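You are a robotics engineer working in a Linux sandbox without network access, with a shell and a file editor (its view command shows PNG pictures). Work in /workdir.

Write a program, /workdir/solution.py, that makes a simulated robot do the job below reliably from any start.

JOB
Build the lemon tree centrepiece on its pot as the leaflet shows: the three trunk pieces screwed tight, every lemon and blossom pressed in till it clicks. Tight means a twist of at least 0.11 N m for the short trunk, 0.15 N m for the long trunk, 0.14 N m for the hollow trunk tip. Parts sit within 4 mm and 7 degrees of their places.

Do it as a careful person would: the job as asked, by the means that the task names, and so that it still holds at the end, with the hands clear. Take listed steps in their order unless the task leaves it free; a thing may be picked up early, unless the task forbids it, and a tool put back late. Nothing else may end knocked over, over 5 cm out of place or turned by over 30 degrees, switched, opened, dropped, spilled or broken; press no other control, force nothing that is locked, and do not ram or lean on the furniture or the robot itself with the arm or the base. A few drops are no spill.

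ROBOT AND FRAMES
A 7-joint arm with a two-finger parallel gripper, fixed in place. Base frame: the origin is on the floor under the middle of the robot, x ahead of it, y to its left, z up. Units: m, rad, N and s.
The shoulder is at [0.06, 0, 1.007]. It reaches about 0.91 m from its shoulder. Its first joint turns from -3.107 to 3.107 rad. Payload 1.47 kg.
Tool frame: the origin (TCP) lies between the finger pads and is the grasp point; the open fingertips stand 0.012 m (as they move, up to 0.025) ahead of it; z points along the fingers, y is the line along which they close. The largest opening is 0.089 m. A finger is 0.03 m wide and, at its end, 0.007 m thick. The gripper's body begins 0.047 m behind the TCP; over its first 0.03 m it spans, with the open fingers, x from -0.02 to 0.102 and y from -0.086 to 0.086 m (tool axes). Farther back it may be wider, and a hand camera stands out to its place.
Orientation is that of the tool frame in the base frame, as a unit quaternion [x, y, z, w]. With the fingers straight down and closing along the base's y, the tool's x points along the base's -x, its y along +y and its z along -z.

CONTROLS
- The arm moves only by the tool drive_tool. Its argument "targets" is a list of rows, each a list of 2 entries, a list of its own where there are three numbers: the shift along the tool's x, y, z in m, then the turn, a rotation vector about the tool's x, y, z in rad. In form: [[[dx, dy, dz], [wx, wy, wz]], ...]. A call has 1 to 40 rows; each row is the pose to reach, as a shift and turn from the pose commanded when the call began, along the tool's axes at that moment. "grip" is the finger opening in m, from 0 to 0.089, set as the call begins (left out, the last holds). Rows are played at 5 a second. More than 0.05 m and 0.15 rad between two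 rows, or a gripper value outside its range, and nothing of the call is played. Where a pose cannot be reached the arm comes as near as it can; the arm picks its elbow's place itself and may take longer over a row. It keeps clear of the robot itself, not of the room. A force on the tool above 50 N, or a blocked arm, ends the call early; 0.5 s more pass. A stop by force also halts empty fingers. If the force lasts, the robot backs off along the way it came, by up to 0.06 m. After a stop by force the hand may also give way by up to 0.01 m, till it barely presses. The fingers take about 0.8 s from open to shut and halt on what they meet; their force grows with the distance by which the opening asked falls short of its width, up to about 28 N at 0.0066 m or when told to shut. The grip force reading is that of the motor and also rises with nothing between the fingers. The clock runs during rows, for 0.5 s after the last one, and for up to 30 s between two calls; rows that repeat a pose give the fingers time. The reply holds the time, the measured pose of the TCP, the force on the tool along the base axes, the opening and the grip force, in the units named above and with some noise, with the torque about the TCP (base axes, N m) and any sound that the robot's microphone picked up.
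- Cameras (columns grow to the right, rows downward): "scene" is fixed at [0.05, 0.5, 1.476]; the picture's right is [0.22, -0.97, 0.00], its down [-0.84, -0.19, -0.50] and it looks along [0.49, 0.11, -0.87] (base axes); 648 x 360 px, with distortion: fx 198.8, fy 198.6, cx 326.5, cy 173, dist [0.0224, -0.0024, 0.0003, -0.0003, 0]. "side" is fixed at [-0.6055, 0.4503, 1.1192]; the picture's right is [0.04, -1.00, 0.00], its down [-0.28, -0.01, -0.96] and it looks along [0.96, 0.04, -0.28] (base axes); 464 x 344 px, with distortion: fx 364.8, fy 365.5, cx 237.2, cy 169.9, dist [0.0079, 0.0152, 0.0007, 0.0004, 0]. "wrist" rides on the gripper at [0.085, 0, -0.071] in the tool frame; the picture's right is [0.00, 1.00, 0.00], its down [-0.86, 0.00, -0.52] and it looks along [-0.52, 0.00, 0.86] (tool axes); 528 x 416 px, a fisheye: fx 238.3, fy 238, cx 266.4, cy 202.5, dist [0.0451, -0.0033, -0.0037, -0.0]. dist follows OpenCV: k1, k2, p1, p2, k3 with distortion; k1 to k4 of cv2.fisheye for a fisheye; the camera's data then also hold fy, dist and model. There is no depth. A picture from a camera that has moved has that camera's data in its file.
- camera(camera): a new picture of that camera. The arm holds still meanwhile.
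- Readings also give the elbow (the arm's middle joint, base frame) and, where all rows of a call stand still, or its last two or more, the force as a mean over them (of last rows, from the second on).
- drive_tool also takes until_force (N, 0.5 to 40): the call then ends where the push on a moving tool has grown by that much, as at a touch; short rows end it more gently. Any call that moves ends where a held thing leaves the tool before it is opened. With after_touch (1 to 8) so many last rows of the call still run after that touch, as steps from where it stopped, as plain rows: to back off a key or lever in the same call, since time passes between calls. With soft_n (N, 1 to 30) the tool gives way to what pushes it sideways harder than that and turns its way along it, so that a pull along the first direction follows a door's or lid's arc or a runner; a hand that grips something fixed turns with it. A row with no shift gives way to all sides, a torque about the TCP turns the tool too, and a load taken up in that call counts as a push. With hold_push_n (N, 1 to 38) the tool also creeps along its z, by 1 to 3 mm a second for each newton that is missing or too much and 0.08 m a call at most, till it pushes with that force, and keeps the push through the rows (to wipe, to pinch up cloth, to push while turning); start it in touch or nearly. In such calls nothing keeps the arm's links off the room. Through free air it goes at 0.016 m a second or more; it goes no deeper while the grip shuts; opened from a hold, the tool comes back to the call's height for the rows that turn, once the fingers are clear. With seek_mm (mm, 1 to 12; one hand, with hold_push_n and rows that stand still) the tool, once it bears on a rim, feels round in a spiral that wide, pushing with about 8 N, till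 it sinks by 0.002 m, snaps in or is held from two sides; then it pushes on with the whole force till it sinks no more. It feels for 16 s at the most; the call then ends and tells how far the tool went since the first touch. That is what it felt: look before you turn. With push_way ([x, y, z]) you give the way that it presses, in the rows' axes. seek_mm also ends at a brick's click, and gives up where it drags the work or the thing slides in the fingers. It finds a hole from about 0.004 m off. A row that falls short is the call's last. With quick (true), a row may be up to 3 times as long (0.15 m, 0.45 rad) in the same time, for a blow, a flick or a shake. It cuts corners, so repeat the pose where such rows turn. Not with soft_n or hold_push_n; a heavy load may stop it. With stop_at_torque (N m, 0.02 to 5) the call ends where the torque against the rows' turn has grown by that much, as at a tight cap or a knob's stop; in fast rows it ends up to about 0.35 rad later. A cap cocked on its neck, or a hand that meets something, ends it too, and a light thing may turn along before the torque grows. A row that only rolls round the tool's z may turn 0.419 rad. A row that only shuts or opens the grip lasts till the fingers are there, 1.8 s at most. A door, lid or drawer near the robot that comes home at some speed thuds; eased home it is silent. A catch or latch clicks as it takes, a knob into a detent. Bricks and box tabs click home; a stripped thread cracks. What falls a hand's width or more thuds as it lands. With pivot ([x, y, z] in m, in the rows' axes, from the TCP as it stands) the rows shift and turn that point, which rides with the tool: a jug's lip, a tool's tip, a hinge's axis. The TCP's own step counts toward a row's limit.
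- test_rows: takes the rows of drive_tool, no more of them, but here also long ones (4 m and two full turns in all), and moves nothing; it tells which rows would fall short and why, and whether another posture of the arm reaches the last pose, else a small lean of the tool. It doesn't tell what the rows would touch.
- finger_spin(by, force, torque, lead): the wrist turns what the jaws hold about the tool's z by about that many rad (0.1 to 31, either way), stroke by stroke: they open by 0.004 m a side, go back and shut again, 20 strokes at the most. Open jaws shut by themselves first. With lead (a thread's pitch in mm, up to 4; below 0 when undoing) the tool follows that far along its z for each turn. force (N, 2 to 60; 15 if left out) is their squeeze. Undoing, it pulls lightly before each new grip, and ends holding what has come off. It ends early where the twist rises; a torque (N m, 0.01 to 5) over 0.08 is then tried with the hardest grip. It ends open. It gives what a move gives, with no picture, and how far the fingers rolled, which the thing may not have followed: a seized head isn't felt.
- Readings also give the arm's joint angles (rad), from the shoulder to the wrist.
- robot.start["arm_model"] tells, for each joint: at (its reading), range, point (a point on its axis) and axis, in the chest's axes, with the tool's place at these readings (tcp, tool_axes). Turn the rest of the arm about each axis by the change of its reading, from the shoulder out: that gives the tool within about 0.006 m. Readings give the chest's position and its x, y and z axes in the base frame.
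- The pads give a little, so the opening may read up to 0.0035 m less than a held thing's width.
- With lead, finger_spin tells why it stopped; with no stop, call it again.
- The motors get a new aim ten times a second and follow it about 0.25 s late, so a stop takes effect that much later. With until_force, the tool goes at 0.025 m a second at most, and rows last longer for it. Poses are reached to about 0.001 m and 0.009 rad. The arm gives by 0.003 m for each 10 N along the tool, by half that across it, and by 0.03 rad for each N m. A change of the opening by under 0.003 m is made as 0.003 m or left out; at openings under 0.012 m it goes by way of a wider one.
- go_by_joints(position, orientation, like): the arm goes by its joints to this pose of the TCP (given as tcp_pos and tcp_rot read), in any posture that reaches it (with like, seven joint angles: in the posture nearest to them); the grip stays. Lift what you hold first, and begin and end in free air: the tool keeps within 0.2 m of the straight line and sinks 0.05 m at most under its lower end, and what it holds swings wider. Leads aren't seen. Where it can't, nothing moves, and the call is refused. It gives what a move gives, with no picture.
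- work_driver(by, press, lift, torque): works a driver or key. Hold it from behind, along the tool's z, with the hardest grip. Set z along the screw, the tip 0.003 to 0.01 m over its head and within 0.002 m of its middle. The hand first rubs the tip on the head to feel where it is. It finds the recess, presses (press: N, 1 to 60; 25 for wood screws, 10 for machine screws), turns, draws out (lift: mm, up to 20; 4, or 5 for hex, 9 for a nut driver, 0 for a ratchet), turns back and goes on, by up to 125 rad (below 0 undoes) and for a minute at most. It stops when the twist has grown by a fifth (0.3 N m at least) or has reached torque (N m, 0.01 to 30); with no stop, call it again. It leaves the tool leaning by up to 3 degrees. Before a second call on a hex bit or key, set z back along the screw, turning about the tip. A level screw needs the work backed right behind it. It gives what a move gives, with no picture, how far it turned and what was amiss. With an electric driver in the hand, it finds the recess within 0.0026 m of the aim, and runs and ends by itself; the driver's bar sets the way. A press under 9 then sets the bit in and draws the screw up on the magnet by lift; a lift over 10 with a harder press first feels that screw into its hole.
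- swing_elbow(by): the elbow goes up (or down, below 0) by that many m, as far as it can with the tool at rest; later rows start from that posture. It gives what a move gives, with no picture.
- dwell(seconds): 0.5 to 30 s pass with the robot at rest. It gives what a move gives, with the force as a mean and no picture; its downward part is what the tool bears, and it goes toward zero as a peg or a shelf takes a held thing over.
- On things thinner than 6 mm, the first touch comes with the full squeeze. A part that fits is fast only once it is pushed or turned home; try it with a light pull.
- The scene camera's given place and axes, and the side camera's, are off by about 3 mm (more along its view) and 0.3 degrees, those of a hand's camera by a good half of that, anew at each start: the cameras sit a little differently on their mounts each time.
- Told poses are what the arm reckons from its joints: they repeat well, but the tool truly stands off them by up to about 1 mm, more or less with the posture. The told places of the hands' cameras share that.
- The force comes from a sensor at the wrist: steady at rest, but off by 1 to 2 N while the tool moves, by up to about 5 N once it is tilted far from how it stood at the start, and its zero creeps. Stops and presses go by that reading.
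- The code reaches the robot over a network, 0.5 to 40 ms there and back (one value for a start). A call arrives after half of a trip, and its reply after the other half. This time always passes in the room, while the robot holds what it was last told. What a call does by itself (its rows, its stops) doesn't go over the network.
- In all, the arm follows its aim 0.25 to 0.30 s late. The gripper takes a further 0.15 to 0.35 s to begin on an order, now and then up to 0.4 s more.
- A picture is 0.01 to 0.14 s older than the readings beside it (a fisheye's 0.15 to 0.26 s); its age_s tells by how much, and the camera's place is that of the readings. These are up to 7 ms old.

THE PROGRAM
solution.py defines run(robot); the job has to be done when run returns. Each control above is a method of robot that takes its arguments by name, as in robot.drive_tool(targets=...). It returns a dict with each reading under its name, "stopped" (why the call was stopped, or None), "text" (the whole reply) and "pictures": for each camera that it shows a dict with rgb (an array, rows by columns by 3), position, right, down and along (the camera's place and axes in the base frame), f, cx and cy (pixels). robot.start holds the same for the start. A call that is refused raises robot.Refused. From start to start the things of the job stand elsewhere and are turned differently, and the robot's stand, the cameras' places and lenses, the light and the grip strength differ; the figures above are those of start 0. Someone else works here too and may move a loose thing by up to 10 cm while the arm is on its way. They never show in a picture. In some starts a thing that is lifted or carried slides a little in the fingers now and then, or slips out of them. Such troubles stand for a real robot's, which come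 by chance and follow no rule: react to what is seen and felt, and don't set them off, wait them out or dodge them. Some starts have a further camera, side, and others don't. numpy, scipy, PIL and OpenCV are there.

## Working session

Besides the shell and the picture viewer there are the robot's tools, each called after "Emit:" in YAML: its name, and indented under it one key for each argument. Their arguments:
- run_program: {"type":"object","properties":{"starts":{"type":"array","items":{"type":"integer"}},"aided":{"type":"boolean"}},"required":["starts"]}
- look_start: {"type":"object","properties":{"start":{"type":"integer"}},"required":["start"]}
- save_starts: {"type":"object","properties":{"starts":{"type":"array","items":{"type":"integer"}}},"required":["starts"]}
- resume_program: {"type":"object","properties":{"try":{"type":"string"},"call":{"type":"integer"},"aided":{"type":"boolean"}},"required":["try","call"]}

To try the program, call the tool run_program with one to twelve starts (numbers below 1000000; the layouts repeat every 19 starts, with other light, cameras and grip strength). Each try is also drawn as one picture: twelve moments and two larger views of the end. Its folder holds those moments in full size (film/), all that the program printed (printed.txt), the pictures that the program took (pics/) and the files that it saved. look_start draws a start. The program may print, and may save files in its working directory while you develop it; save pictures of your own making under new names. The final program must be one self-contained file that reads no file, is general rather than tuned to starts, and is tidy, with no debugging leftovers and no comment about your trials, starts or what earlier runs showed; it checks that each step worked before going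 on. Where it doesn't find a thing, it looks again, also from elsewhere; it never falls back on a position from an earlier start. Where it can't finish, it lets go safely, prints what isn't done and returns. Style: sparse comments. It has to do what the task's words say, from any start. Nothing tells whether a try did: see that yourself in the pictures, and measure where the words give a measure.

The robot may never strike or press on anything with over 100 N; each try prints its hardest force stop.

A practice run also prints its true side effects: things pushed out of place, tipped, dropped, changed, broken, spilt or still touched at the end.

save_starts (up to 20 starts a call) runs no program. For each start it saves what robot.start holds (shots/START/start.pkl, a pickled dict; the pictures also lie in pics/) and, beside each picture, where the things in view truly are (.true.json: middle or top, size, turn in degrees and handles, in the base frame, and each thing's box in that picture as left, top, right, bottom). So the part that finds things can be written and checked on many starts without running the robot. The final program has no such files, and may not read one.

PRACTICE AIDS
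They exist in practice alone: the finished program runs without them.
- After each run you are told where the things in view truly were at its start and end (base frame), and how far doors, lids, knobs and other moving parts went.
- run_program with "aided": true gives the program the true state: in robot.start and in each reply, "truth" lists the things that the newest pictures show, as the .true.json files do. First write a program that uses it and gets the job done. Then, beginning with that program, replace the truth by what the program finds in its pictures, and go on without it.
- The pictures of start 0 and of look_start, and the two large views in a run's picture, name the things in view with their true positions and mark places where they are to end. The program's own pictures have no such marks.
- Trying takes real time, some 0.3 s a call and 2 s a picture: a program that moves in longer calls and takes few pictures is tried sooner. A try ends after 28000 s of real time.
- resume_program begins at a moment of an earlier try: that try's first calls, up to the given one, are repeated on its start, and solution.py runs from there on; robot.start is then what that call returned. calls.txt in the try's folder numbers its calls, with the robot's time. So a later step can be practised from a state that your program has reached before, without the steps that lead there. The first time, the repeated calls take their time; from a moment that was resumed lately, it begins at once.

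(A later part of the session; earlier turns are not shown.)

View /workdir/v/all0.png

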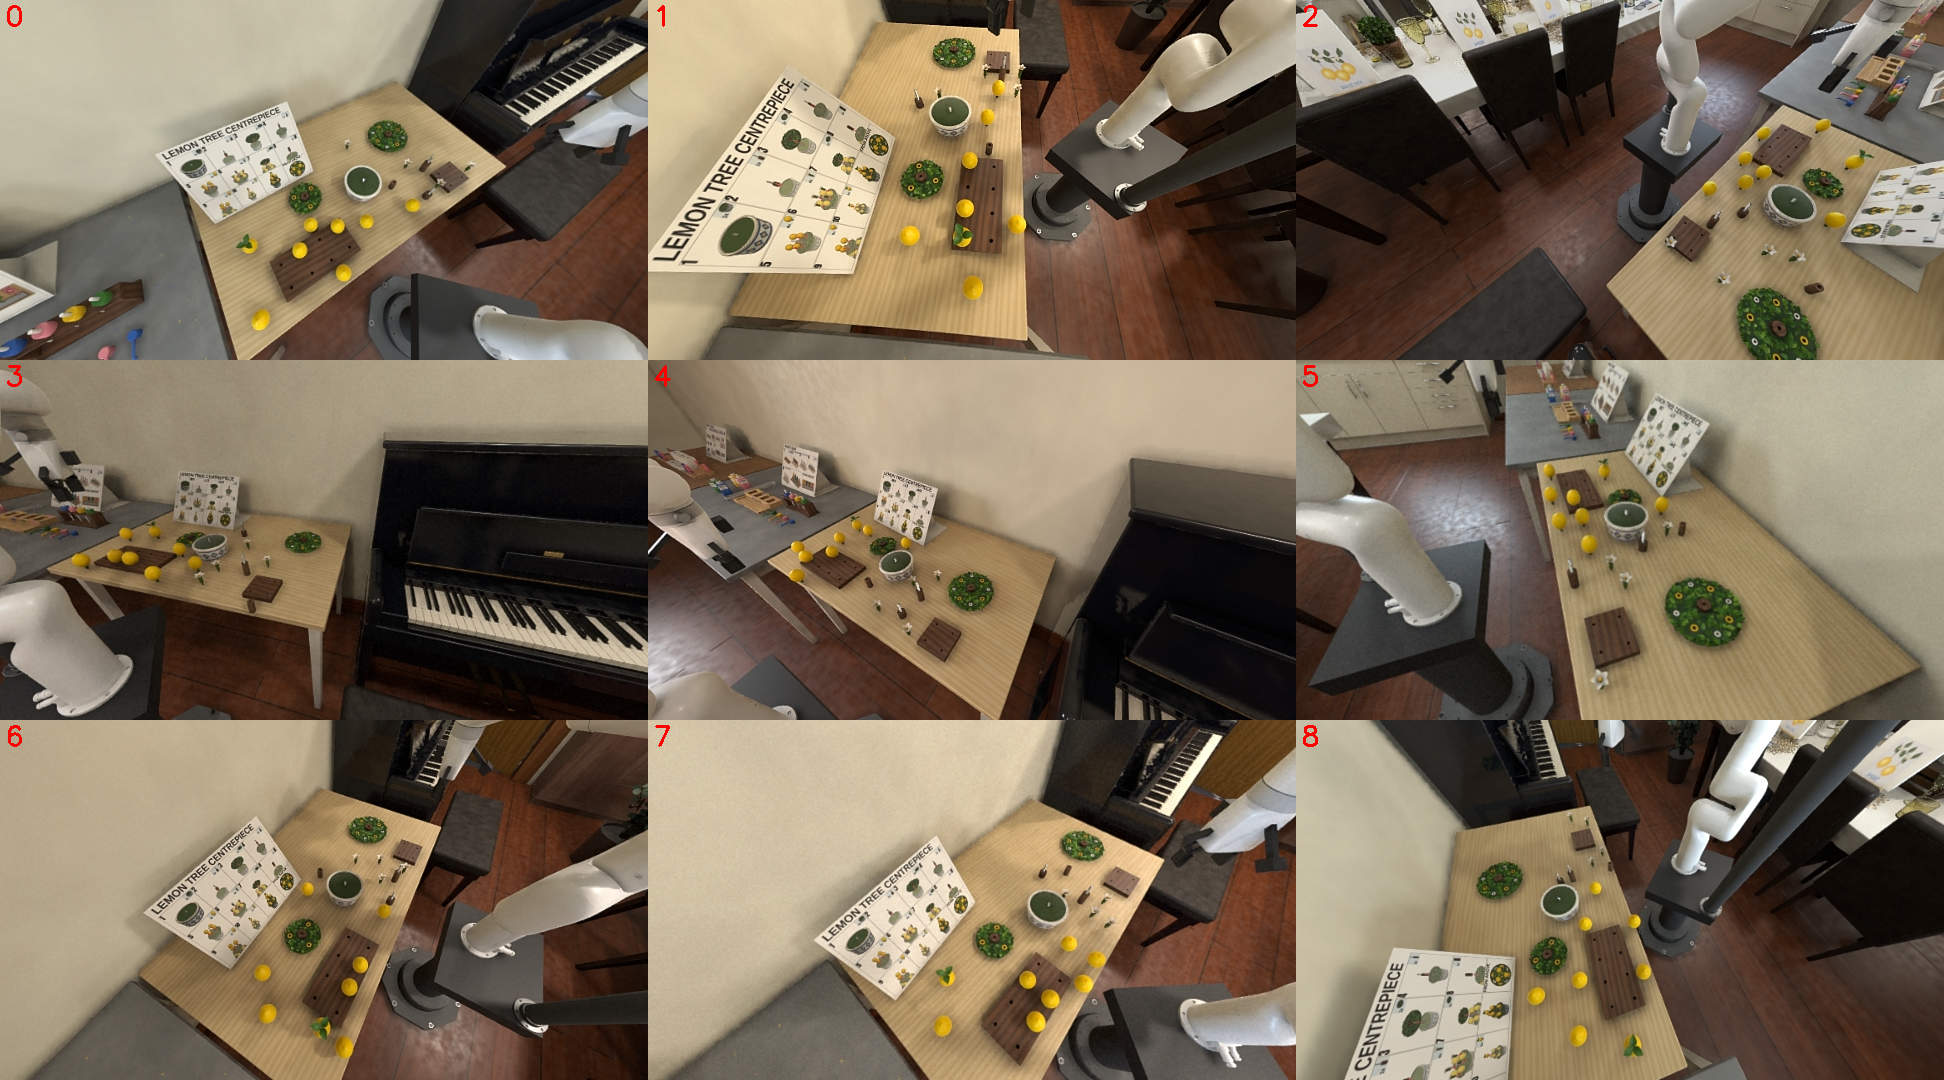

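View /workdir/v/all1.png

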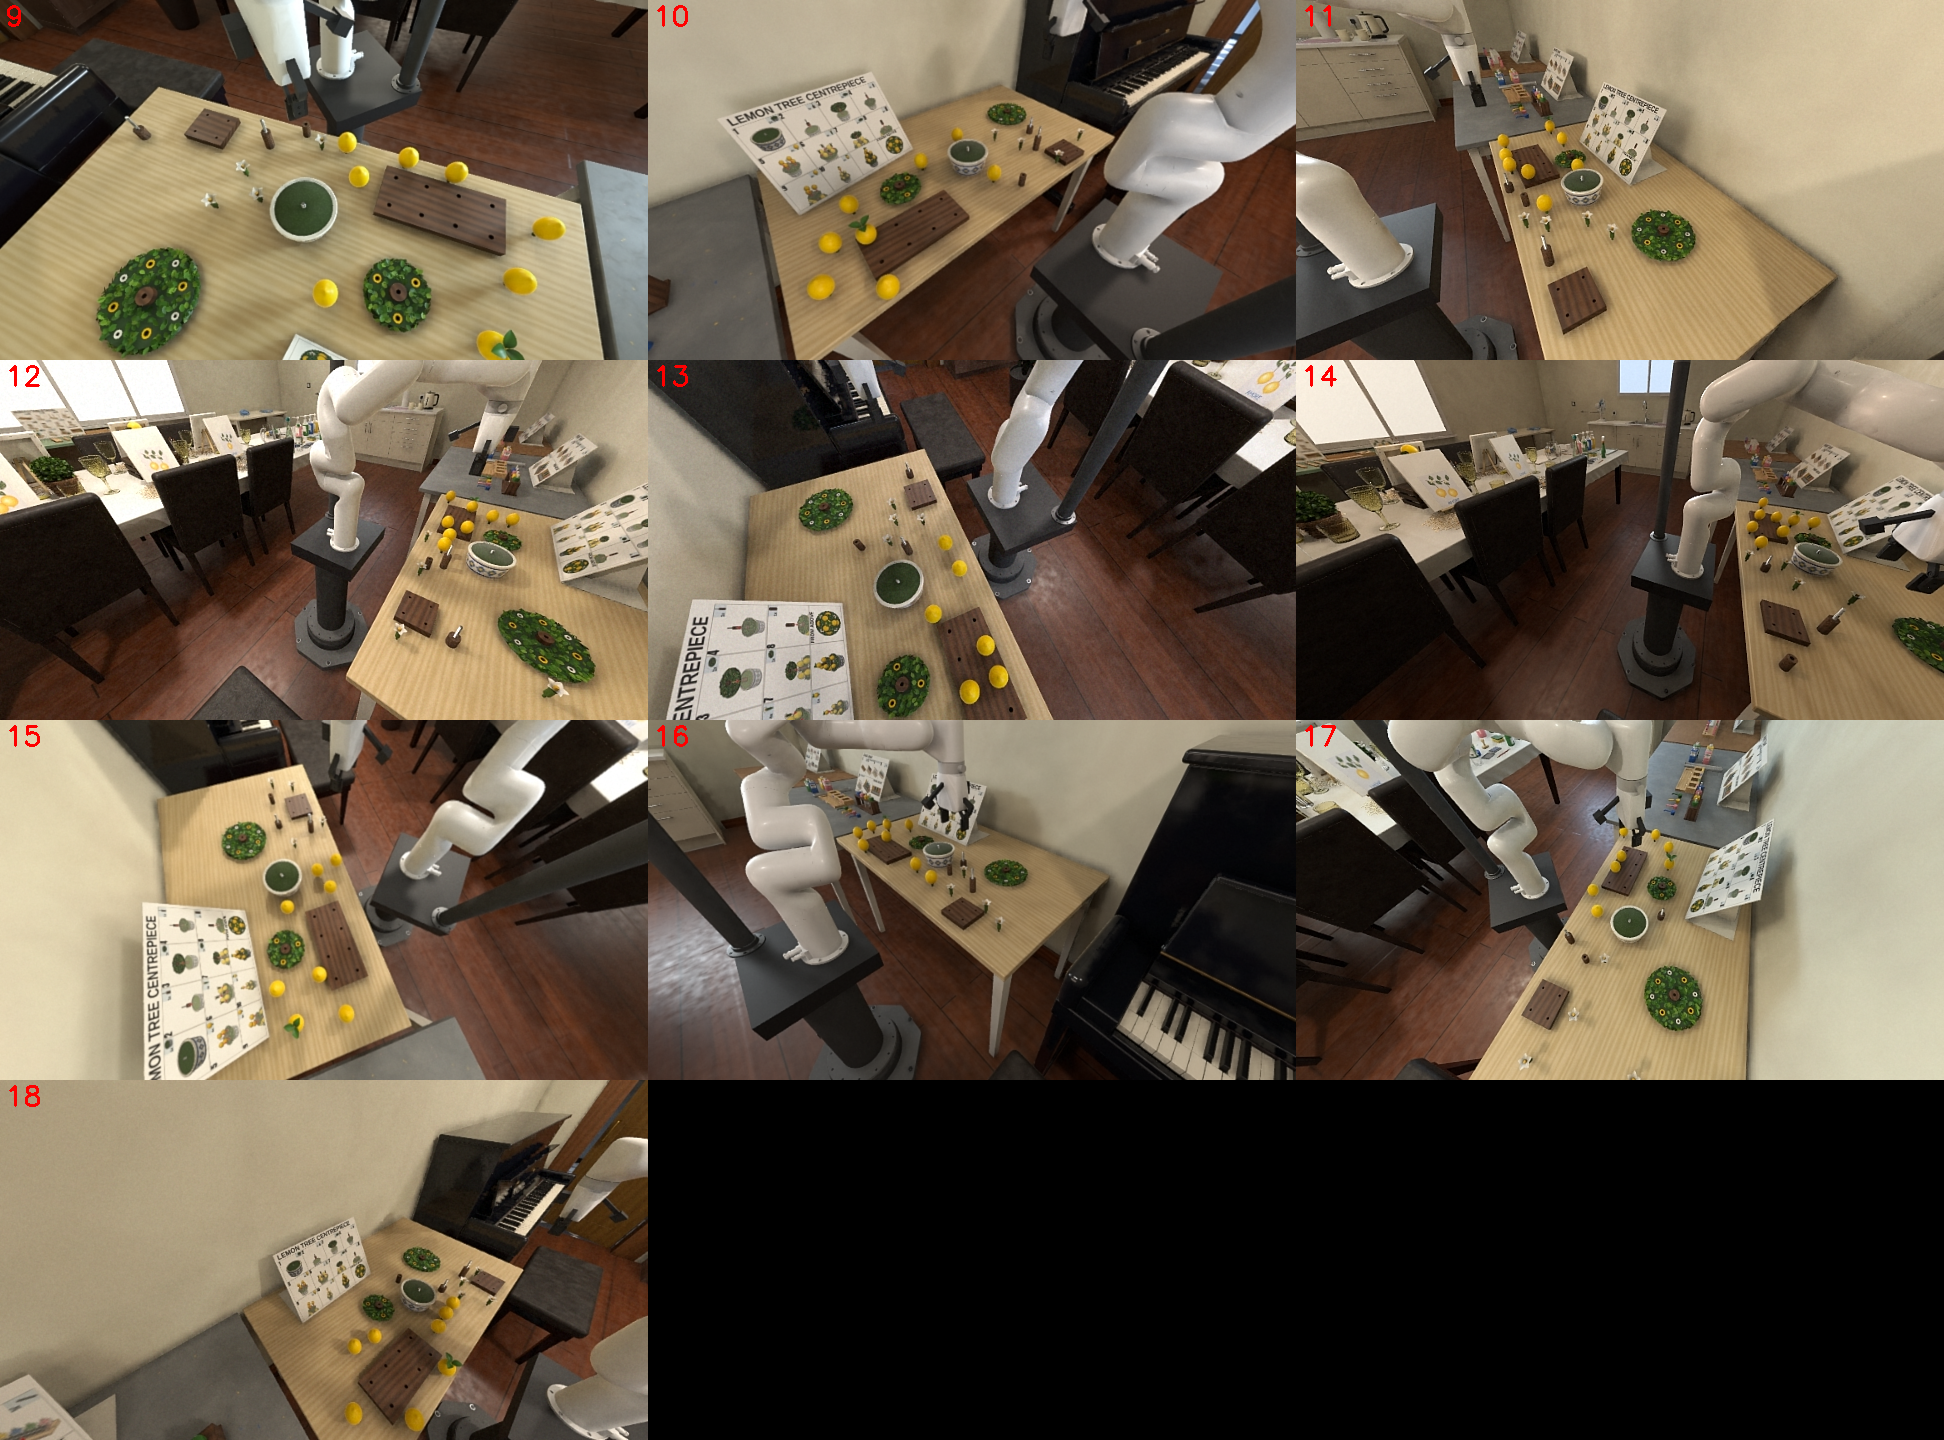

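```bash
cd /workdir; cat > truth.py <<'E'
import json,glob,numpy as np
def truth(s):
    T=[]
    for f in sorted(glob.glob('/workdir/shots/%d/pics/*.true.json'%s)):
        for t in json.load(open(f))['things']:
            if not any(u['name']==t['name'] and np.linalg.norm(np.array(u.get('centre',[0,0,0]))-t.get('centre',[0,0,0]))<0.003 for u in T): T.append(t)
    return T
if __name__=='__main__':
    names=set()
    for s in range(19):
        T=truth(s)
        print(s,len(T),' '.join('%s(%.2f,%.2f r%.2f%s)'%(''.join(w[0] for w in t['name'].split()),t['centre'][0],t['centre'][1],np.hypot(t['centre'][0]-.06,t['centre'][1]),'' if t['foot_top_z'][0]==0.74 else ' z%.3f'%t['foot_top_z'][0]) for t in T))
        for t in T: names.add((t['name'],tuple(t['size']),t['tilt'],tuple(t.keys())))
    for n in names: print(n)
E
python3 truth.py; python3 -c "
import pickle,cv2,numpy as np,json
d=pickle.load(open('shots/1/start.pkl','rb'))
im=d['pictures']['scene']['rgb'][...,::-1]
H=cv2.getPerspectiveTransform(np.float32([[0,272],[140,65],[247,122],[207,273]]),np.float32([[0,0],[1600,0],[1600,1100],[0,1100]]))
cv2.imwrite('v/leaf.png',cv2.warpPerspective(im,H,(1600,1100),flags=cv2.INTER_CUBIC))
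"
```

```text
0 16 llw(0.72,0.35 r0.75) slw(0.33,0.65 r0.70) st(0.45,0.18 r0.43) lt(0.58,0.20 r0.55) htt(0.46,0.32 r0.51) lp(-0.06,0.66 r0.67) lp(0.28,0.41 r0.46) lp(0.38,0.25 r0.41) lp(0.10,0.46 r0.46) lp(0.14,0.61 r0.61 z0.746) lp(0.23,0.60 r0.62) lp(0.24,0.50 r0.54 z0.746) bp(0.57,0.27 r0.57) bp(0.61,0.02 r0.55) bp(0.61,0.53 r0.77) bp(0.50,0.14 r0.46)
1 16 llw(0.76,0.16 r0.72) slw(0.35,0.61 r0.67) st(0.61,0.45 r0.71) lt(0.51,0.12 r0.46) htt(0.29,0.39 r0.45) lp(0.06,0.50 r0.50) lp(0.38,0.31 r0.45) lp(0.03,0.68 r0.68) lp(0.45,0.19 r0.44) lp(0.18,0.57 r0.59 z0.746) lp(0.22,0.73 r0.74) lp(0.28,0.47 r0.52 z0.746) bp(0.47,0.05 r0.42) bp(0.56,0.15 r0.53) bp(0.58,0.37 r0.64) bp(0.41,0.14 r0.37)
2 16 llw(0.65,-0.34 r0.68) slw(0.57,0.23 r0.56) st(0.42,-0.10 r0.38) lt(0.37,-0.21 r0.38) htt(0.68,-0.18 r0.64) lp(0.30,0.28 r0.37) lp(0.31,0.10 r0.27) lp(0.39,0.09 r0.34) lp(0.29,-0.12 r0.26) lp(0.45,0.51 r0.64) lp(0.64,0.06 r0.58) lp(0.37,-0.00 r0.31) bp(0.60,-0.14 r0.56) bp(0.32,-0.37 r0.45) bp(0.54,-0.18 r0.51) bp(0.49,-0.35 r0.55)
3 16 llw(0.76,0.30 r0.76) slw(0.27,0.62 r0.66) st(0.52,0.53 r0.70) lt(0.46,0.21 r0.45) htt(0.43,0.02 r0.37) lp(-0.10,0.60 r0.62) lp(0.01,0.55 r0.55 z0.746) lp(0.07,0.50 r0.50 z0.746) lp(0.15,0.35 r0.36) lp(0.01,0.78 r0.78) lp(0.29,0.34 r0.41) lp(0.23,0.49 r0.52) bp(0.36,0.29 r0.42) bp(0.30,0.24 r0.34) bp(0.50,0.39 r0.59) bp(0.54,0.21 r0.53)
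4 16 llw(0.68,-0.23 r0.66) slw(0.70,0.30 r0.71) st(0.46,-0.06 r0.41) lt(0.55,-0.07 r0.50) htt(0.50,0.16 r0.47) lp(0.45,0.51 r0.64 z0.746) lp(0.47,0.61 r0.74) lp(0.72,0.43 r0.79) lp(0.37,0.43 r0.53) lp(0.53,0.43 r0.64 z0.746) lp(0.61,0.50 r0.75) lp(0.74,0.18 r0.71) bp(0.43,0.03 r0.38) bp(0.42,-0.13 r0.38) bp(0.58,-0.00 r0.52) bp(0.66,-0.07 r0.60)
5 16 llw(0.69,-0.23 r0.68) slw(0.66,0.27 r0.66) st(0.63,0.01 r0.57) lt(0.41,-0.06 r0.35) htt(0.78,0.04 r0.72) lp(0.41,0.18 r0.39) lp(0.40,0.34 r0.48) lp(0.48,0.18 r0.46) lp(0.47,0.29 r0.50 z0.746) lp(0.41,0.52 r0.63) lp(0.47,0.04 r0.42) lp(0.76,0.15 r0.72) bp(0.53,-0.11 r0.49) bp(0.41,-0.32 r0.48) bp(0.73,0.04 r0.67) bp(0.52,-0.04 r0.46)
6 16 llw(0.63,-0.33 r0.66) slw(0.61,0.29 r0.62) st(0.39,0.01 r0.33) lt(0.41,-0.10 r0.36) htt(0.69,0.03 r0.63) lp(0.64,0.47 r0.75) lp(0.39,0.37 r0.50 z0.746) lp(0.39,0.30 r0.45 z0.746) lp(0.39,0.08 r0.34) lp(0.34,0.51 r0.58) lp(0.56,0.54 r0.74) lp(0.69,0.14 r0.64) bp(0.50,-0.16 r0.47) bp(0.59,-0.11 r0.54) bp(0.46,-0.06 r0.40) bp(0.39,-0.16 r0.37)
7 16 llw(0.77,0.11 r0.72) slw(0.34,0.56 r0.63) st(0.61,0.33 r0.65) lt(0.48,0.21 r0.47) htt(0.62,0.23 r0.60) lp(0.09,0.73 r0.73) lp(0.08,0.48 r0.48 z0.746) lp(0.14,0.43 r0.44 z0.746) lp(0.17,0.32 r0.34) lp(0.30,0.33 r0.40) lp(0.19,0.48 r0.50 z0.746) lp(0.24,0.26 r0.31) bp(0.49,0.28 r0.52) bp(0.41,0.20 r0.40) bp(0.46,0.13 r0.43) bp(0.36,0.16 r0.34)
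8 16 llw(0.75,0.46 r0.83) slw(0.36,0.62 r0.69) st(0.50,0.35 r0.57) lt(0.47,0.31 r0.52) htt(0.35,0.18 r0.34) lp(0.13,0.76 r0.77) lp(0.04,0.53 r0.53) lp(0.21,0.64 r0.66) lp(0.30,0.47 r0.53) lp(0.14,0.38 r0.39) lp(0.30,0.74 r0.78) lp(0.34,0.32 r0.43) bp(0.69,0.00 r0.63) bp(0.43,0.21 r0.43) bp(0.59,-0.01 r0.53) bp(0.42,0.13 r0.39)
9 16 llw(0.70,0.46 r0.79) slw(0.26,0.67 r0.69) st(0.66,0.03 r0.60) lt(0.36,0.21 r0.37) htt(0.26,0.22 r0.29) lp(-0.09,0.69 r0.71) lp(-0.00,0.51 r0.51) lp(0.19,0.32 r0.34) lp(0.07,0.42 r0.42) lp(0.04,0.74 r0.75) lp(0.21,0.42 r0.44) lp(0.39,0.61 r0.69) bp(0.24,0.28 r0.34) bp(0.54,0.33 r0.58) bp(0.44,0.36 r0.52) bp(0.45,0.27 r0.47)
10 16 llw(0.73,-0.26 r0.72) slw(0.61,0.36 r0.65) st(0.56,-0.23 r0.55) lt(0.47,-0.16 r0.44) htt(0.37,0.03 r0.31) lp(0.32,0.52 r0.58) lp(0.61,0.51 r0.75) lp(0.44,0.10 r0.39) lp(0.65,0.25 r0.64) lp(0.51,0.58 r0.74) lp(0.41,0.63 r0.72) lp(0.70,0.06 r0.64) bp(0.61,-0.07 r0.56) bp(0.51,-0.11 r0.46) bp(0.37,-0.15 r0.34) bp(0.40,-0.34 r0.48)
11 16 llw(0.75,-0.27 r0.74) slw(0.65,0.26 r0.65) st(0.39,0.16 r0.37) lt(0.43,-0.20 r0.42) htt(0.43,0.06 r0.37) lp(0.41,0.35 r0.50) lp(0.67,0.39 r0.72) lp(0.42,0.27 r0.45) lp(0.47,0.18 r0.45 z0.746) lp(0.43,0.49 r0.61) lp(0.47,-0.01 r0.42) lp(0.64,0.14 r0.60) bp(0.57,-0.13 r0.53) bp(0.61,-0.21 r0.59) bp(0.46,-0.10 r0.41) bp(0.41,-0.05 r0.35)
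12 16 llw(0.70,-0.09 r0.65) slw(0.61,0.38 r0.67) st(0.51,-0.22 r0.50) lt(0.44,0.08 r0.39) htt(0.39,0.04 r0.33) lp(0.64,0.53 r0.79) lp(0.42,0.16 r0.39) lp(0.42,0.24 r0.44) lp(0.40,0.33 r0.48 z0.746) lp(0.37,0.64 r0.71) lp(0.57,0.52 r0.72) lp(0.48,0.33 r0.53 z0.746) bp(0.69,-0.23 r0.68) bp(0.39,-0.29 r0.43) bp(0.38,-0.01 r0.32) bp(0.35,0.20 r0.35)
13 16 llw(0.70,-0.20 r0.67) slw(0.58,0.45 r0.69) st(0.37,-0.25 r0.39) lt(0.47,0.09 r0.42) htt(0.61,0.01 r0.55) lp(0.45,0.33 r0.51) lp(0.35,0.53 r0.61 z0.746) lp(0.35,0.46 r0.54 z0.746) lp(0.34,0.13 r0.31) lp(0.43,0.53 r0.65 z0.746) lp(0.34,0.23 r0.36) lp(0.63,0.64 r0.86) bp(0.47,-0.10 r0.42) bp(0.39,0.00 r0.33) bp(0.48,-0.03 r0.42) bp(0.51,0.04 r0.46)
14 16 llw(0.74,-0.05 r0.68) slw(0.57,0.41 r0.65) st(0.34,0.11 r0.31) lt(0.46,-0.11 r0.42) htt(0.34,-0.27 r0.39) lp(0.40,0.72 r0.80) lp(0.36,0.52 r0.60 z0.746) lp(0.32,0.38 r0.46) lp(0.34,0.25 r0.37) lp(0.44,0.53 r0.65 z0.746) lp(0.60,0.55 r0.77) lp(0.44,0.38 r0.54 z0.746) bp(0.58,0.04 r0.52) bp(0.28,0.14 r0.26) bp(0.42,0.04 r0.37) bp(0.41,0.14 r0.38)
15 16 llw(0.75,0.21 r0.72) slw(0.37,0.52 r0.60) st(0.66,0.08 r0.60) lt(0.52,0.04 r0.46) htt(0.75,-0.02 r0.69) lp(0.10,0.60 r0.60) lp(0.23,0.54 r0.57) lp(0.40,0.21 r0.40) lp(0.35,0.14 r0.33) lp(0.33,0.64 r0.69) lp(0.43,0.39 r0.54) lp(0.32,0.25 r0.37) bp(0.48,-0.01 r0.43) bp(0.79,-0.10 r0.74) bp(0.70,-0.12 r0.65) bp(0.54,0.14 r0.50)
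16 16 llw(0.75,-0.12 r0.70) slw(0.66,0.37 r0.70) st(0.66,0.05 r0.60) lt(0.56,-0.11 r0.52) htt(0.58,0.05 r0.52) lp(0.70,0.55 r0.84) lp(0.41,0.48 r0.59) lp(0.54,0.67 r0.83) lp(0.48,0.16 r0.45) lp(0.53,0.48 r0.67 z0.746) lp(0.45,0.64 r0.75) lp(0.47,0.03 r0.41) bp(0.48,-0.08 r0.43) bp(0.48,-0.32 r0.53) bp(0.51,-0.23 r0.51) bp(0.60,-0.02 r0.54)
17 16 llw(0.41,-0.63 r0.72) slw(0.59,-0.23 r0.58) st(0.51,-0.36 r0.58) lt(0.15,-0.31 r0.33) htt(0.18,-0.41 r0.42) lp(0.57,0.16 r0.53) lp(0.48,-0.01 r0.42 z0.746) lp(0.43,-0.07 r0.38 z0.746) lp(0.29,-0.15 r0.28) lp(0.71,0.06 r0.66) lp(0.28,-0.25 r0.33) lp(0.73,-0.04 r0.67) bp(0.10,-0.56 r0.56) bp(-0.05,-0.61 r0.62) bp(0.24,-0.44 r0.47) bp(0.20,-0.76 r0.77)
18 16 llw(0.68,-0.25 r0.67) slw(0.64,0.16 r0.60) st(0.51,-0.14 r0.47) lt(0.49,-0.30 r0.53) htt(0.67,-0.03 r0.61) lp(0.58,0.38 r0.64) lp(0.44,0.01 r0.38) lp(0.45,-0.06 r0.39) lp(0.46,0.51 r0.65) lp(0.34,0.39 r0.48) lp(0.56,0.29 r0.58) lp(0.43,0.08 r0.38) bp(0.44,-0.14 r0.41) bp(0.47,-0.23 r0.47) bp(0.35,-0.21 r0.36) bp(0.45,-0.35 r0.53)
('lemon pick', (0.047, 0.047, 0.074), 0, ('name', 'centre', 'size', 'yaw', 'tilt', 'foot_top_z'))
('blossom pick', (0.032, 0.03, 0.051), 0, ('name', 'centre', 'size', 'yaw', 'tilt', 'foot_top_z', 'box'))
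('large leaf wreath', (0.176, 0.176, 0.03), 0, ('name', 'centre', 'size', 'yaw', 'tilt', 'foot_top_z', 'box'))
('lemon pick', (0.047, 0.047, 0.074), 0, ('name', 'centre', 'size', 'yaw', 'tilt', 'foot_top_z', 'box'))
('small leaf wreath', (0.12, 0.12, 0.03), 0, ('name', 'centre', 'size', 'yaw', 'tilt', 'foot_top_z', 'box'))
('short trunk', (0.028, 0.028, 0.078), 0, ('name', 'centre', 'size', 'yaw', 'tilt', 'foot_top_z', 'box'))
('hollow trunk tip', (0.022, 0.022, 0.046), 0, ('name', 'centre', 'size', 'yaw', 'tilt', 'foot_top_z', 'box'))
('long trunk', (0.025, 0.025, 0.106), 0, ('name', 'centre', 'size', 'yaw', 'tilt', 'foot_top_z', 'box'))
```

View /workdir/v/leaf.png

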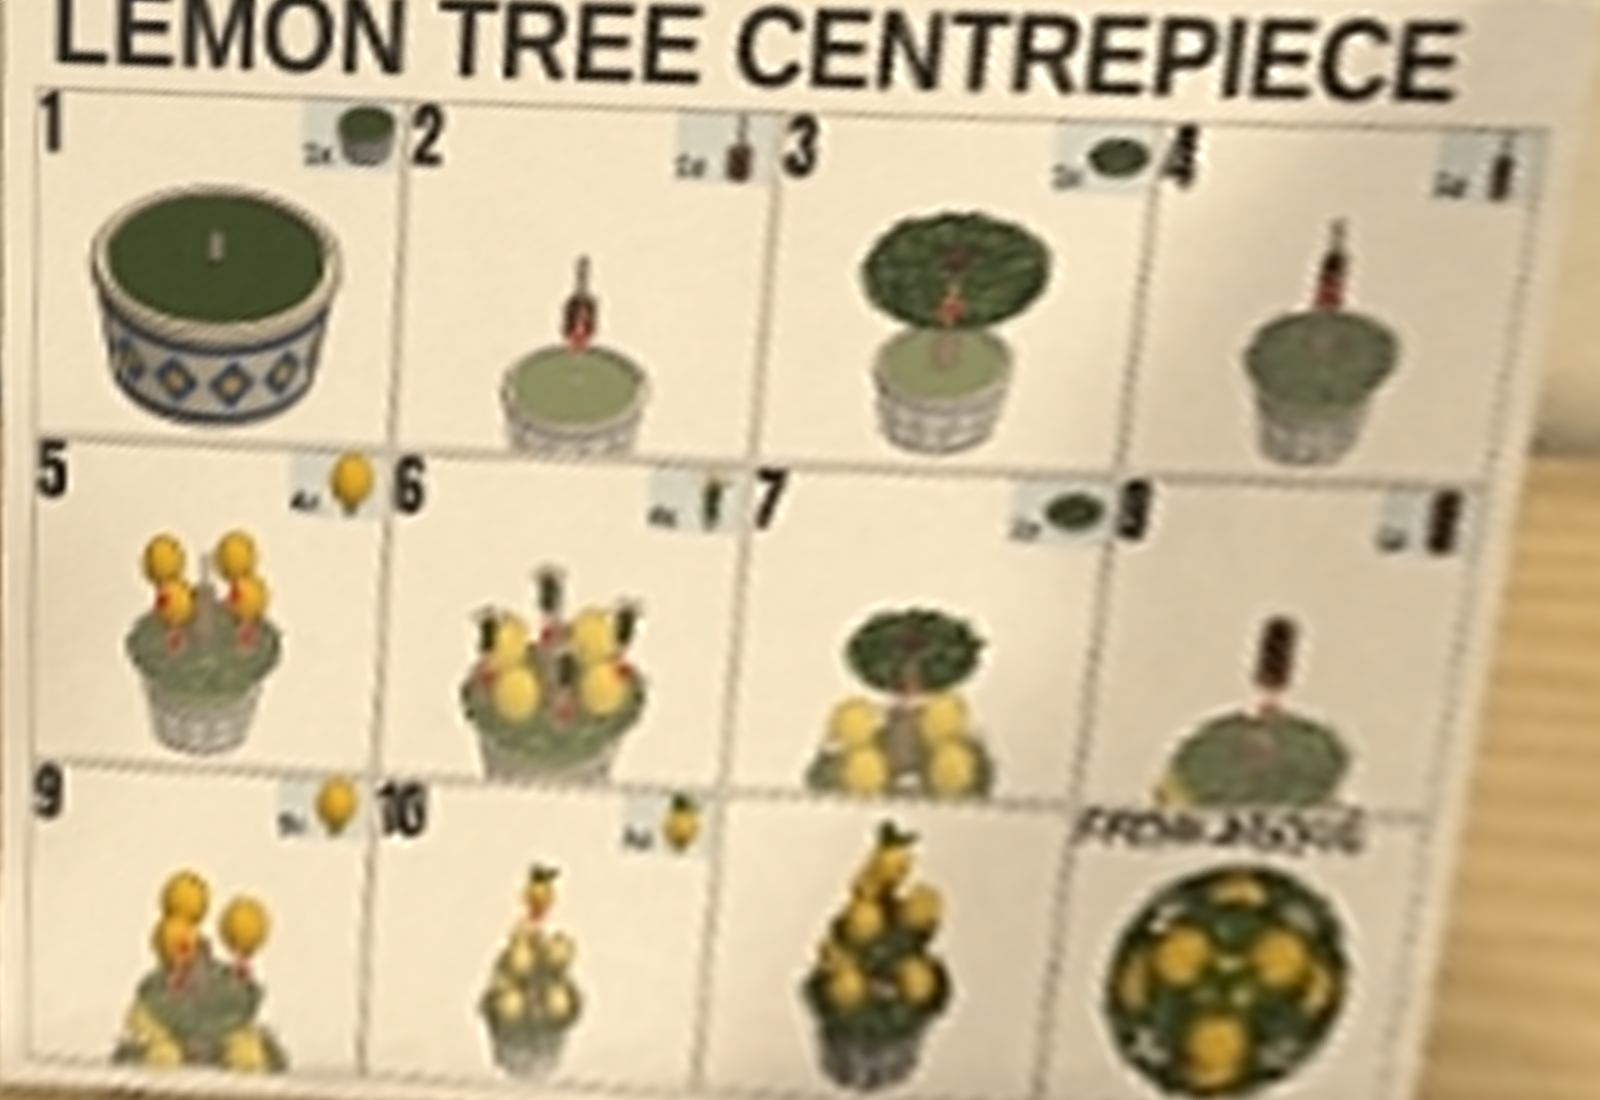

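```bash
cd /workdir; cat > solution.py <<'E'
import numpy as np, pickle, time
from scipy.spatial.transform import Rotation as Rot

def down(yaw, tilt=0.0):
    # yaw: heading of the tool's -x (where the camera looks)
    return Rot.from_euler('z', yaw) * Rot.from_quat([0,1,0,0]) * Rot.from_euler('y', tilt)

def run(robot):
    st={'r':robot.start}
    log=[]
    def pose(): return np.array(st['r']['tcp_pos']), Rot.from_quat(st['r']['tcp_rot'])
    def move(p,R,**k):
        p0,R0=pose()
        d=R0.inv().apply(np.array(p)-p0); w=(R0.inv()*R).as_rotvec()
        n=int(max(1,np.ceil(np.linalg.norm(d)/0.045),np.ceil(np.linalg.norm(w)/0.14)))
        rows=[[list(d*(i+1)/n),list(w*(i+1)/n)] for i in range(n)]
        t=time.time()
        r=robot.drive_tool(targets=rows,**k); st['r']=r
        print('move',np.round(p,4),r['tcp_pos'],r['stopped'],list(r['pictures']),round(time.time()-t,2),r['time_s'],r['joint angles'])
        return r
    def shot(tag):
        t=time.time()
        r=robot.camera(camera='wrist')
        print('shot',tag,round(time.time()-t,2))
        log.append((tag,r['pictures']['wrist'],st['r']['tcp_pos'],st['r']['tcp_rot']))
        return r
    def look(pt,yaw,tilt,dist,tag):
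        R=down(yaw,tilt)
        a=R.apply([-0.52,0,0.86]); c=np.array(pt)-a*dist
        p=c-R.apply([0.085,0,-0.071])
        p0,R0=pose()
        move([p0[0],p0[1],1.0],R0)
        move([p[0],p[1],1.0],R)
        move(p,R)
        shot(tag)
    r=move([0.40,0.25,1.08],down(0.8))
    print(r['text']); print([k for k in r])
    r=shot('ov'); print(r['text']); print([k for k in r])
    look([0.36,0.86,0.88],0.8,-0.5,0.30,'leaflet')
    look([0.425,0.445,0.80],0.8,0,0.17,'pot')
    look([0.425,0.445,0.80],0.8,-0.5,0.20,'pot2')
    look([0.725,0.355,0.76],0.5,0,0.16,'lw')
    look([0.725,0.355,0.76],0.5,0.45,0.16,'lw2')
    look([0.334,0.649,0.76],1.0,0,0.16,'sw')
    look([0.449,0.184,0.78],0.4,-0.5,0.2,'st')
    look([0.461,0.321,0.78],0.4,0,0.16,'tip')
    look([0.105,0.457,0.78],1.2,-0.5,0.2,'lemon')
    look([0.61,0.018,0.77],0.3,-0.5,0.16,'bl')
    pickle.dump(log,open('log.pkl','wb'))
E
```

```text
(no output)
```

Emit:
run_program:
  starts: [0]

```text
start 0: the program ran to its end; ended at 50 s after 42 calls; force stops 0; side effects: none; picture: runs/002_start0/film.png
truly, at the start (base frame, m): large leaf wreath middle [0.725, 0.355, 0.755], turned -44.0 degrees; small leaf wreath middle [0.334, 0.649, 0.755], turned -46.0 degrees; short trunk middle [0.449, 0.184, 0.779], turned -113.0 degrees; long trunk middle [0.576, 0.196, 0.793], turned -13.0 degrees; hollow trunk tip middle [0.461, 0.321, 0.763], turned -104.0 degrees; lemon pick middle [-0.058, 0.662, 0.777], turned 11.0 degrees; lemon pick middle [0.283, 0.406, 0.777], turned 11.0 degrees; lemon pick middle [0.38, 0.249, 0.777], turned -167.0 degrees; lemon pick middle [0.105, 0.457, 0.777], turned -120.0 degrees; lemon pick middle [0.138, 0.607, 0.783], turned -45.0 degrees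; lemon pick middle [0.227, 0.596, 0.777], turned 83.0 degrees; lemon pick middle [0.243, 0.503, 0.783], turned -45.0 degrees; blossom pick middle [0.567, 0.27, 0.765], turned -9.0 degrees; blossom pick middle [0.61, 0.018, 0.765], turned -128.0 degrees; blossom pick middle [0.613, 0.53, 0.765], turned -9.0 degrees; blossom pick middle [0.5, 0.144, 0.765], turned -17.0 degrees
truly, at the end (base frame, m): large leaf wreath middle [0.725, 0.355, 0.755], turned -44.0 degrees; small leaf wreath middle [0.334, 0.649, 0.755], turned -46.0 degrees; short trunk middle [0.449, 0.184, 0.779], turned -113.0 degrees; long trunk middle [0.576, 0.196, 0.793], turned -13.0 degrees; hollow trunk tip middle [0.461, 0.321, 0.763], turned -104.0 degrees; lemon pick middle [-0.058, 0.662, 0.777], turned 11.0 degrees; lemon pick middle [0.283, 0.406, 0.777], turned 11.0 degrees; lemon pick middle [0.38, 0.249, 0.777], turned -167.0 degrees; lemon pick middle [0.105, 0.457, 0.777], turned -120.0 degrees; lemon pick middle [0.138, 0.607, 0.783], turned -45.0 degrees; lemon pick middle [0.227, 0.596, 0.777], turned 83.0 degrees; lemon pick middle [0.243, 0.503, 0.783], turned -45.0 degrees; blossom pick middle [0.567, 0.27, 0.765], turned -9.0 degrees; blossom pick middle [0.61, 0.018, 0.765], turned -128.0 degrees; blossom pick middle [0.613, 0.53, 0.765], turned -9.0 degrees; blossom pick middle [0.5, 0.144, 0.765], turned -17.0 degrees
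None [] 2.51 23.1 [3.065, -1.094, -1.618, 1.08, -1.178, 1.607, -2.704]
move [0.7266 0.3559 0.8266] [0.6229, 0.3686, 0.9961] None [] 0.57 23.8 [3.06, -1.1, -1.62, 1.089, -1.18, 1.6, -2.704]
shot lw 1.17
move [0.6229 0.3686 1.    ] [0.624, 0.3677, 1.0004] None [] 0.47 24.8 [3.067, -1.096, -1.62, 1.073, -1.178, 1.609, -2.71]
move [0.7518 0.3697 1.    ] [0.6239, 0.3678, 1.0003] None [] 0.68 25.6 [3.067, -1.096, -1.62, 1.073, -1.178, 1.609, -2.71]
move [0.7518 0.3697 0.8192] [0.6239, 0.367, 0.9993] None [] 0.47 26.4 [3.054, -1.098, -1.614, 1.087, -1.175, 1.6, -2.7]
shot lw2 0.78
move [0.6239 0.367  1.    ] [0.6241, 0.3666, 0.9993] None [] 0.42 27.2 [3.054, -1.098, -1.614, 1.086, -1.175, 1.6, -2.7]
move [0.335  0.6505 1.    ] [0.6215, 0.3693, 0.9993] None [] 0.49 28.0 [3.056, -1.096, -1.614, 1.093, -1.175, 1.599, -2.691]
move [0.335  0.6505 0.8266] [0.6098, 0.3793, 0.9923] None [] 0.59 28.9 [3.065, -1.1, -1.616, 1.121, -1.175, 1.597, -2.677]
shot sw 0.77
move [0.6098 0.3793 1.    ] [0.6099, 0.3791, 0.9964] None [] 0.44 29.7 [3.07, -1.094, -1.614, 1.108, -1.171, 1.606, -2.681]
move [0.389  0.1587 1.    ] [0.3884, 0.1588, 0.9987] None [] 1.4 32.5 [1.686, -1.346, -0.848, 2.658, -1.23, 1.37, -2.19]
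move [0.389  0.1587 0.8595] [0.3888, 0.159, 0.8599] None [] 1.08 33.9 [1.634, -1.346, -1.319, 2.85, -1.709, 1.152, -2.065]
shot st 0.8
move [0.3888 0.159  1.    ] [0.3897, 0.159, 1.0002] None [] 0.74 35.4 [1.688, -1.344, -0.848, 2.655, -1.23, 1.368, -2.19]
move [0.4627 0.3217 1.    ] [0.4625, 0.3211, 0.9988] None [] 0.71 36.7 [2.656, -0.878, -1.463, 1.709, -0.864, 1.576, -2.279]
move [0.4627 0.3217 0.8466] [0.4625, 0.3238, 0.846] None [] 0.7 38.1 [2.669, -1.019, -1.691, 1.941, -1.082, 1.278, -2.185]
shot tip 1.02
move [0.4625 0.3238 1.    ] [0.4627, 0.3237, 1.0012] None [] 0.71 39.5 [2.644, -0.874, -1.452, 1.721, -0.869, 1.557, -2.283]
move [0.0814 0.3963 1.    ] [0.0805, 0.3964, 0.999] None [] 1.28 41.9 [2.606, -0.899, -0.808, 2.566, -1.084, 1.101, -1.993]
move [0.0814 0.3963 0.8595] [0.0825, 0.3969, 0.8596] None [] 0.82 43.3 [2.707, -0.651, -1.222, 2.716, -1.504, 0.698, -1.676]
shot lemon 1.68
move [0.0825 0.3969 1.    ] [0.0817, 0.3955, 1.0004] None [] 0.8 44.7 [2.588, -0.904, -0.798, 2.573, -1.082, 1.093, -1.991]
move [0.581 0.009 1.   ] [0.5814, 0.0093, 1.0005] None [] 1.95 48.3 [1.782, -1.499, -1.114, 2.159, -1.503, 1.482, -2.599]
move [0.581  0.009  0.8293] [0.5821, 0.0093, 0.8297] None [] 1.09 49.7 [1.674, -1.686, -1.511, 2.32, -1.887, 1.262, -2.578]
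shot bl 0.91
```

```bash
cd /workdir; ls runs/002_start0 runs/002_start0/pics; head -60 runs/002_start0/printed.txt | cut -c1-250; head -20 runs/002_start0/calls.txt | cut -c1-200
```

```text
runs/002_start0:
calls.txt
film
film.png
log.pkl
pics
printed.txt
solution.py

runs/002_start0/pics:
000_scene.json
000_scene.png
000_side.json
000_side.png
000_wrist.json
000_wrist.png
002_wrist.json
002_wrist.png
007_wrist.json
007_wrist.png
012_wrist.json
012_wrist.png
016_wrist.json
016_wrist.png
021_wrist.json
021_wrist.png
026_wrist.json
026_wrist.png
030_wrist.json
030_wrist.png
035_wrist.json
035_wrist.png
040_wrist.json
040_wrist.png
045_wrist.json
045_wrist.png
050_wrist.json
050_wrist.png
move [0.4  0.25 1.08] [0.4008, 0.25, 1.0801] None [] 1.66 2.2 [2.091, -0.597, -1.089, 1.887, -0.524, 1.566, -2.85]
time_s: 2.2
tcp_pos: [0.4008, 0.25, 1.0801]
tcp_rot: [-0.388, 0.921, -0.002, 0.0]
force: [0.2, -0.1, 0.1]
ft_torque: [0.01, 0.02, 0.01]
width: 0.0888
grasp_force: 0.1
joint angles: [2.091, -0.597, -1.089, 1.887, -0.524, 1.566, -2.85]
elbow: [0.172, -0.1019, 1.263]
joints allow a turn about the tool's z of: [6.283, -0.698]
chest position: [-0.0, 0.0, 1.007]
chest axes: [[1.0, 0.0001, 0.0], [-0.0001, 1.0, 0.0], [0.0, 0.0, 1.0]]
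['stopped', 'text', 'time_s', 'tcp_pos', 'tcp_rot', 'force', 'ft_torque', 'width', 'grasp_force', 'joint angles', 'elbow', "joints allow a turn about the tool's z of", 'chest position', 'chest axes', 'pictures']
shot ov 1.49
taken
['stopped', 'text', 'taken', 'pictures']
move [0.4008 0.25   1.    ] [0.3992, 0.2506, 1.0003] None [] 0.67 3.2 [2.084, -0.639, -1.173, 2.098, -0.597, 1.368, -2.808]
move [0.2541 0.751  1.    ] [0.2555, 0.7507, 1.0021] None [] 2.44 6.8 [1.681, 0.941, -0.679, 0.843, 0.319, 1.037, -2.681]
move [0.2541 0.751  1.0101] [0.2534, 0.7505, 1.0095] None [] 0.92 7.5 [1.677, 0.937, -0.675, 0.826, 0.316, 1.052, -2.681]
shot leaflet 1.22
move [0.2534 0.7505 1.    ] [0.2535, 0.7505, 1.0009] None [] 0.49 8.3 [1.686, 0.934, -0.672, 0.86, 0.314, 1.025, -2.681]
move [0.4226 0.4426 1.    ] [0.4218, 0.4442, 0.9995] None [] 2.34 11.3 [0.901, 0.335, -0.016, 1.517, 0.005, 1.29, -3.063]
move [0.4226 0.4426 0.8752] [0.4245, 0.4415, 0.8764] None [] 1.39 13.3 [0.874, 0.429, 0.009, 1.738, -0.012, 0.974, -3.049]
shot pot 1.47
move [0.4245 0.4415 1.    ] [0.4243, 0.4414, 0.9999] None [] 0.83 14.6 [0.85, 0.333, 0.04, 1.517, -0.019, 1.29, -3.044]
move [0.3796 0.3983 1.    ] [0.3795, 0.3976, 0.9993] None [] 0.81 15.9 [0.845, -0.185, 0.058, 2.34, -0.075, 0.492, -2.981]
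move [0.3796 0.3983 0.8795] [0.38, 0.3992, 0.8807] None [] 0.73 17.1 [0.805, 0.051, 0.065, 2.471, -0.3, 0.126, -2.786]
shot pot2 1.07
move [0.38   0.3992 1.    ] [0.3805, 0.3984, 0.9987] None [] 1.23 19.1 [0.887, -0.182, 0.017, 2.339, -0.101, 0.489, -2.962]
move [0.7266 0.3559 1.    ] [0.6216, 0.3691, 0.9998] None [] 2.51 23.1 [3.065, -1.094, -1.618, 1.08, -1.178, 1.607, -2.704]
move [0.7266 0.3559 0.8266] [0.6229, 0.3686, 0.9961] None [] 0.57 23.8 [3.06, -1.1, -1.62, 1.089, -1.18, 1.6, -2.704]
shot lw 1.17
move [0.6229 0.3686 1.    ] [0.624, 0.3677, 1.0004] None [] 0.47 24.8 [3.067, -1.096, -1.62, 1.073, -1.178, 1.609, -2.71]
move [0.7518 0.3697 1.    ] [0.6239, 0.3678, 1.0003] None [] 0.68 25.6 [3.067, -1.096, -1.62, 1.073, -1.178, 1.609, -2.71]
move [0.7518 0.3697 0.8192] [0.6239, 0.367, 0.9993] None [] 0.47 26.4 [3.054, -1.098, -1.614, 1.087, -1.175, 1.6, -2.7]
shot lw2 0.78
move [0.6239 0.367  1.    ] [0.6241, 0.3666, 0.9993] None [] 0.42 27.2 [3.054, -1.098, -1.614, 1.086, -1.175, 1.6, -2.7]
move [0.335  0.6505 1.    ] [0.6215, 0.3693, 0.9993] None [] 0.49 28.0 [3.056, -1.096, -1.614, 1.093, -1.175, 1.599, -2.691]
move [0.335  0.6505 0.8266] [0.6098, 0.3793, 0.9923] None [] 0.59 28.9 [3.065, -1.1, -1.616, 1.121, -1.175, 1.597, -2.677]
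shot sw 0.77
move [0.6098 0.3793 1.    ] [0.6099, 0.3791, 0.9964] None [] 0.44 29.7 [3.07, -1.094, -1.614, 1.108, -1.171, 1.606, -2.681]
move [0.389  0.1587 1.    ] [0.3884, 0.1588, 0.9987] None [] 1.4 32.5 [1.686, -1.346, -0.848, 2.658, -1.23, 1.37, -2.19]
move [0.389  0.1587 0.8595] [0.3888, 0.159, 0.8599] None [] 1.08 33.9 [1.634, -1.346, -1.319, 2.85, -1.709, 1.152, -2.065]
shot st 0.8
move [0.3888 0.159  1.    ] [0.3897, 0.159, 1.0002] None [] 0.74 35.4 [1.688, -1.344, -0.848, 2.655, -1.23, 1.368, -2.19]
move [0.4627 0.3217 1.    ] [0.4625, 0.3211, 0.9988] None [] 0.71 36.7 [2.656, -0.878, -1.463, 1.709, -0.864, 1.576, -2.279]
move [0.4627 0.3217 0.8466] [0.4625, 0.3238, 0.846] None [] 0.7 38.1 [2.669, -1.019, -1.691, 1.941, -1.082, 1.278, -2.185]
shot tip 1.02
move [0.4625 0.3238 1.    ] [0.4627, 0.3237, 1.0012] None [] 0.71 39.5 [2.644, -0.874, -1.452, 1.721, -0.869, 1.557, -2.283]
move [0.0814 0.3963 1.    ] [0.0805, 0.3964, 0.999] None [] 1.28 41.9 [2.606, -0.899, -0.808, 2.566, -1.084, 1.101, -1.993]
move [0.0814 0.3963 0.8595] [0.0825, 0.3969, 0.8596] None [] 0.82 43.3 [2.707, -0.651, -1.222, 2.716, -1.504, 0.698, -1.676]
shot lemon 1.68
move [0.0825 0.3969 1.    ] [0.0817, 0.3955, 1.0004] None [] 0.8 44.7 [2.588, -0.904, -0.798, 2.573, -1.082, 1.093, -1.991]
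move [0.581 0.009 1.   ] [0.5814, 0.0093, 1.0005] None [] 1.95 48.3 [1.782, -1.499, -1.114, 2.159, -1.503, 1.482, -2.599]
move [0.581  0.009  0.8293] [0.5821, 0.0093, 0.8297] None [] 1.09 49.7 [1.674, -1.686, -1.511, 2.32, -1.887, 1.262, -2.578]
shot bl 0.91
1 2.2 s drive_tool
2 2.2 s camera
3 3.2 s drive_tool
4 6.8 s drive_tool
5 7.5 s drive_tool
6 7.6 s camera
7 8.3 s drive_tool
8 11.3 s drive_tool
9 13.3 s drive_tool
10 13.4 s camera
11 14.6 s drive_tool
12 15.9 s drive_tool
13 17.1 s drive_tool
14 17.1 s camera
15 19.1 s drive_tool
16 23.1 s drive_tool
17 23.8 s drive_tool
18 23.9 s camera
19 24.8 s drive_tool
20 25.6 s drive_tool
```

```bash
cd /workdir; cat > vw.py <<'E'
import pickle,cv2,numpy as np,sys
def sheet(ims,path,cols=3,scale=1.0,tags=None):
    out=[]
    for i,im in enumerate(ims):
        im=cv2.resize(np.ascontiguousarray(im),None,fx=scale,fy=scale,interpolation=cv2.INTER_CUBIC)
        if tags: cv2.putText(im,str(tags[i]),(4,16),0,0.55,(0,0,255),2)
        out.append(im)
    h=max(o.shape[0] for o in out); w=max(o.shape[1] for o in out)
    out=[np.pad(o,((0,h-o.shape[0]),(0,w-o.shape[1]),(0,0))) for o in out]
    while len(out)%cols: out.append(out[0]*0)
    cv2.imwrite(path,np.vstack([np.hstack(out[i:i+cols]) for i in range(0,len(out),cols)]))
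E
python3 -c "
from vw import *
L=pickle.load(open('runs/002_start0/log.pkl','rb'))
L=[l for l in L if l[0] in ('leaflet','pot','pot2','st','tip','lemon','bl','ov','lw')]
sheet([l[1]['rgb'][...,::-1] for l in L],'v/a.png',3,1.2,[l[0] for l in L])
"
```

```text
(no output)
```

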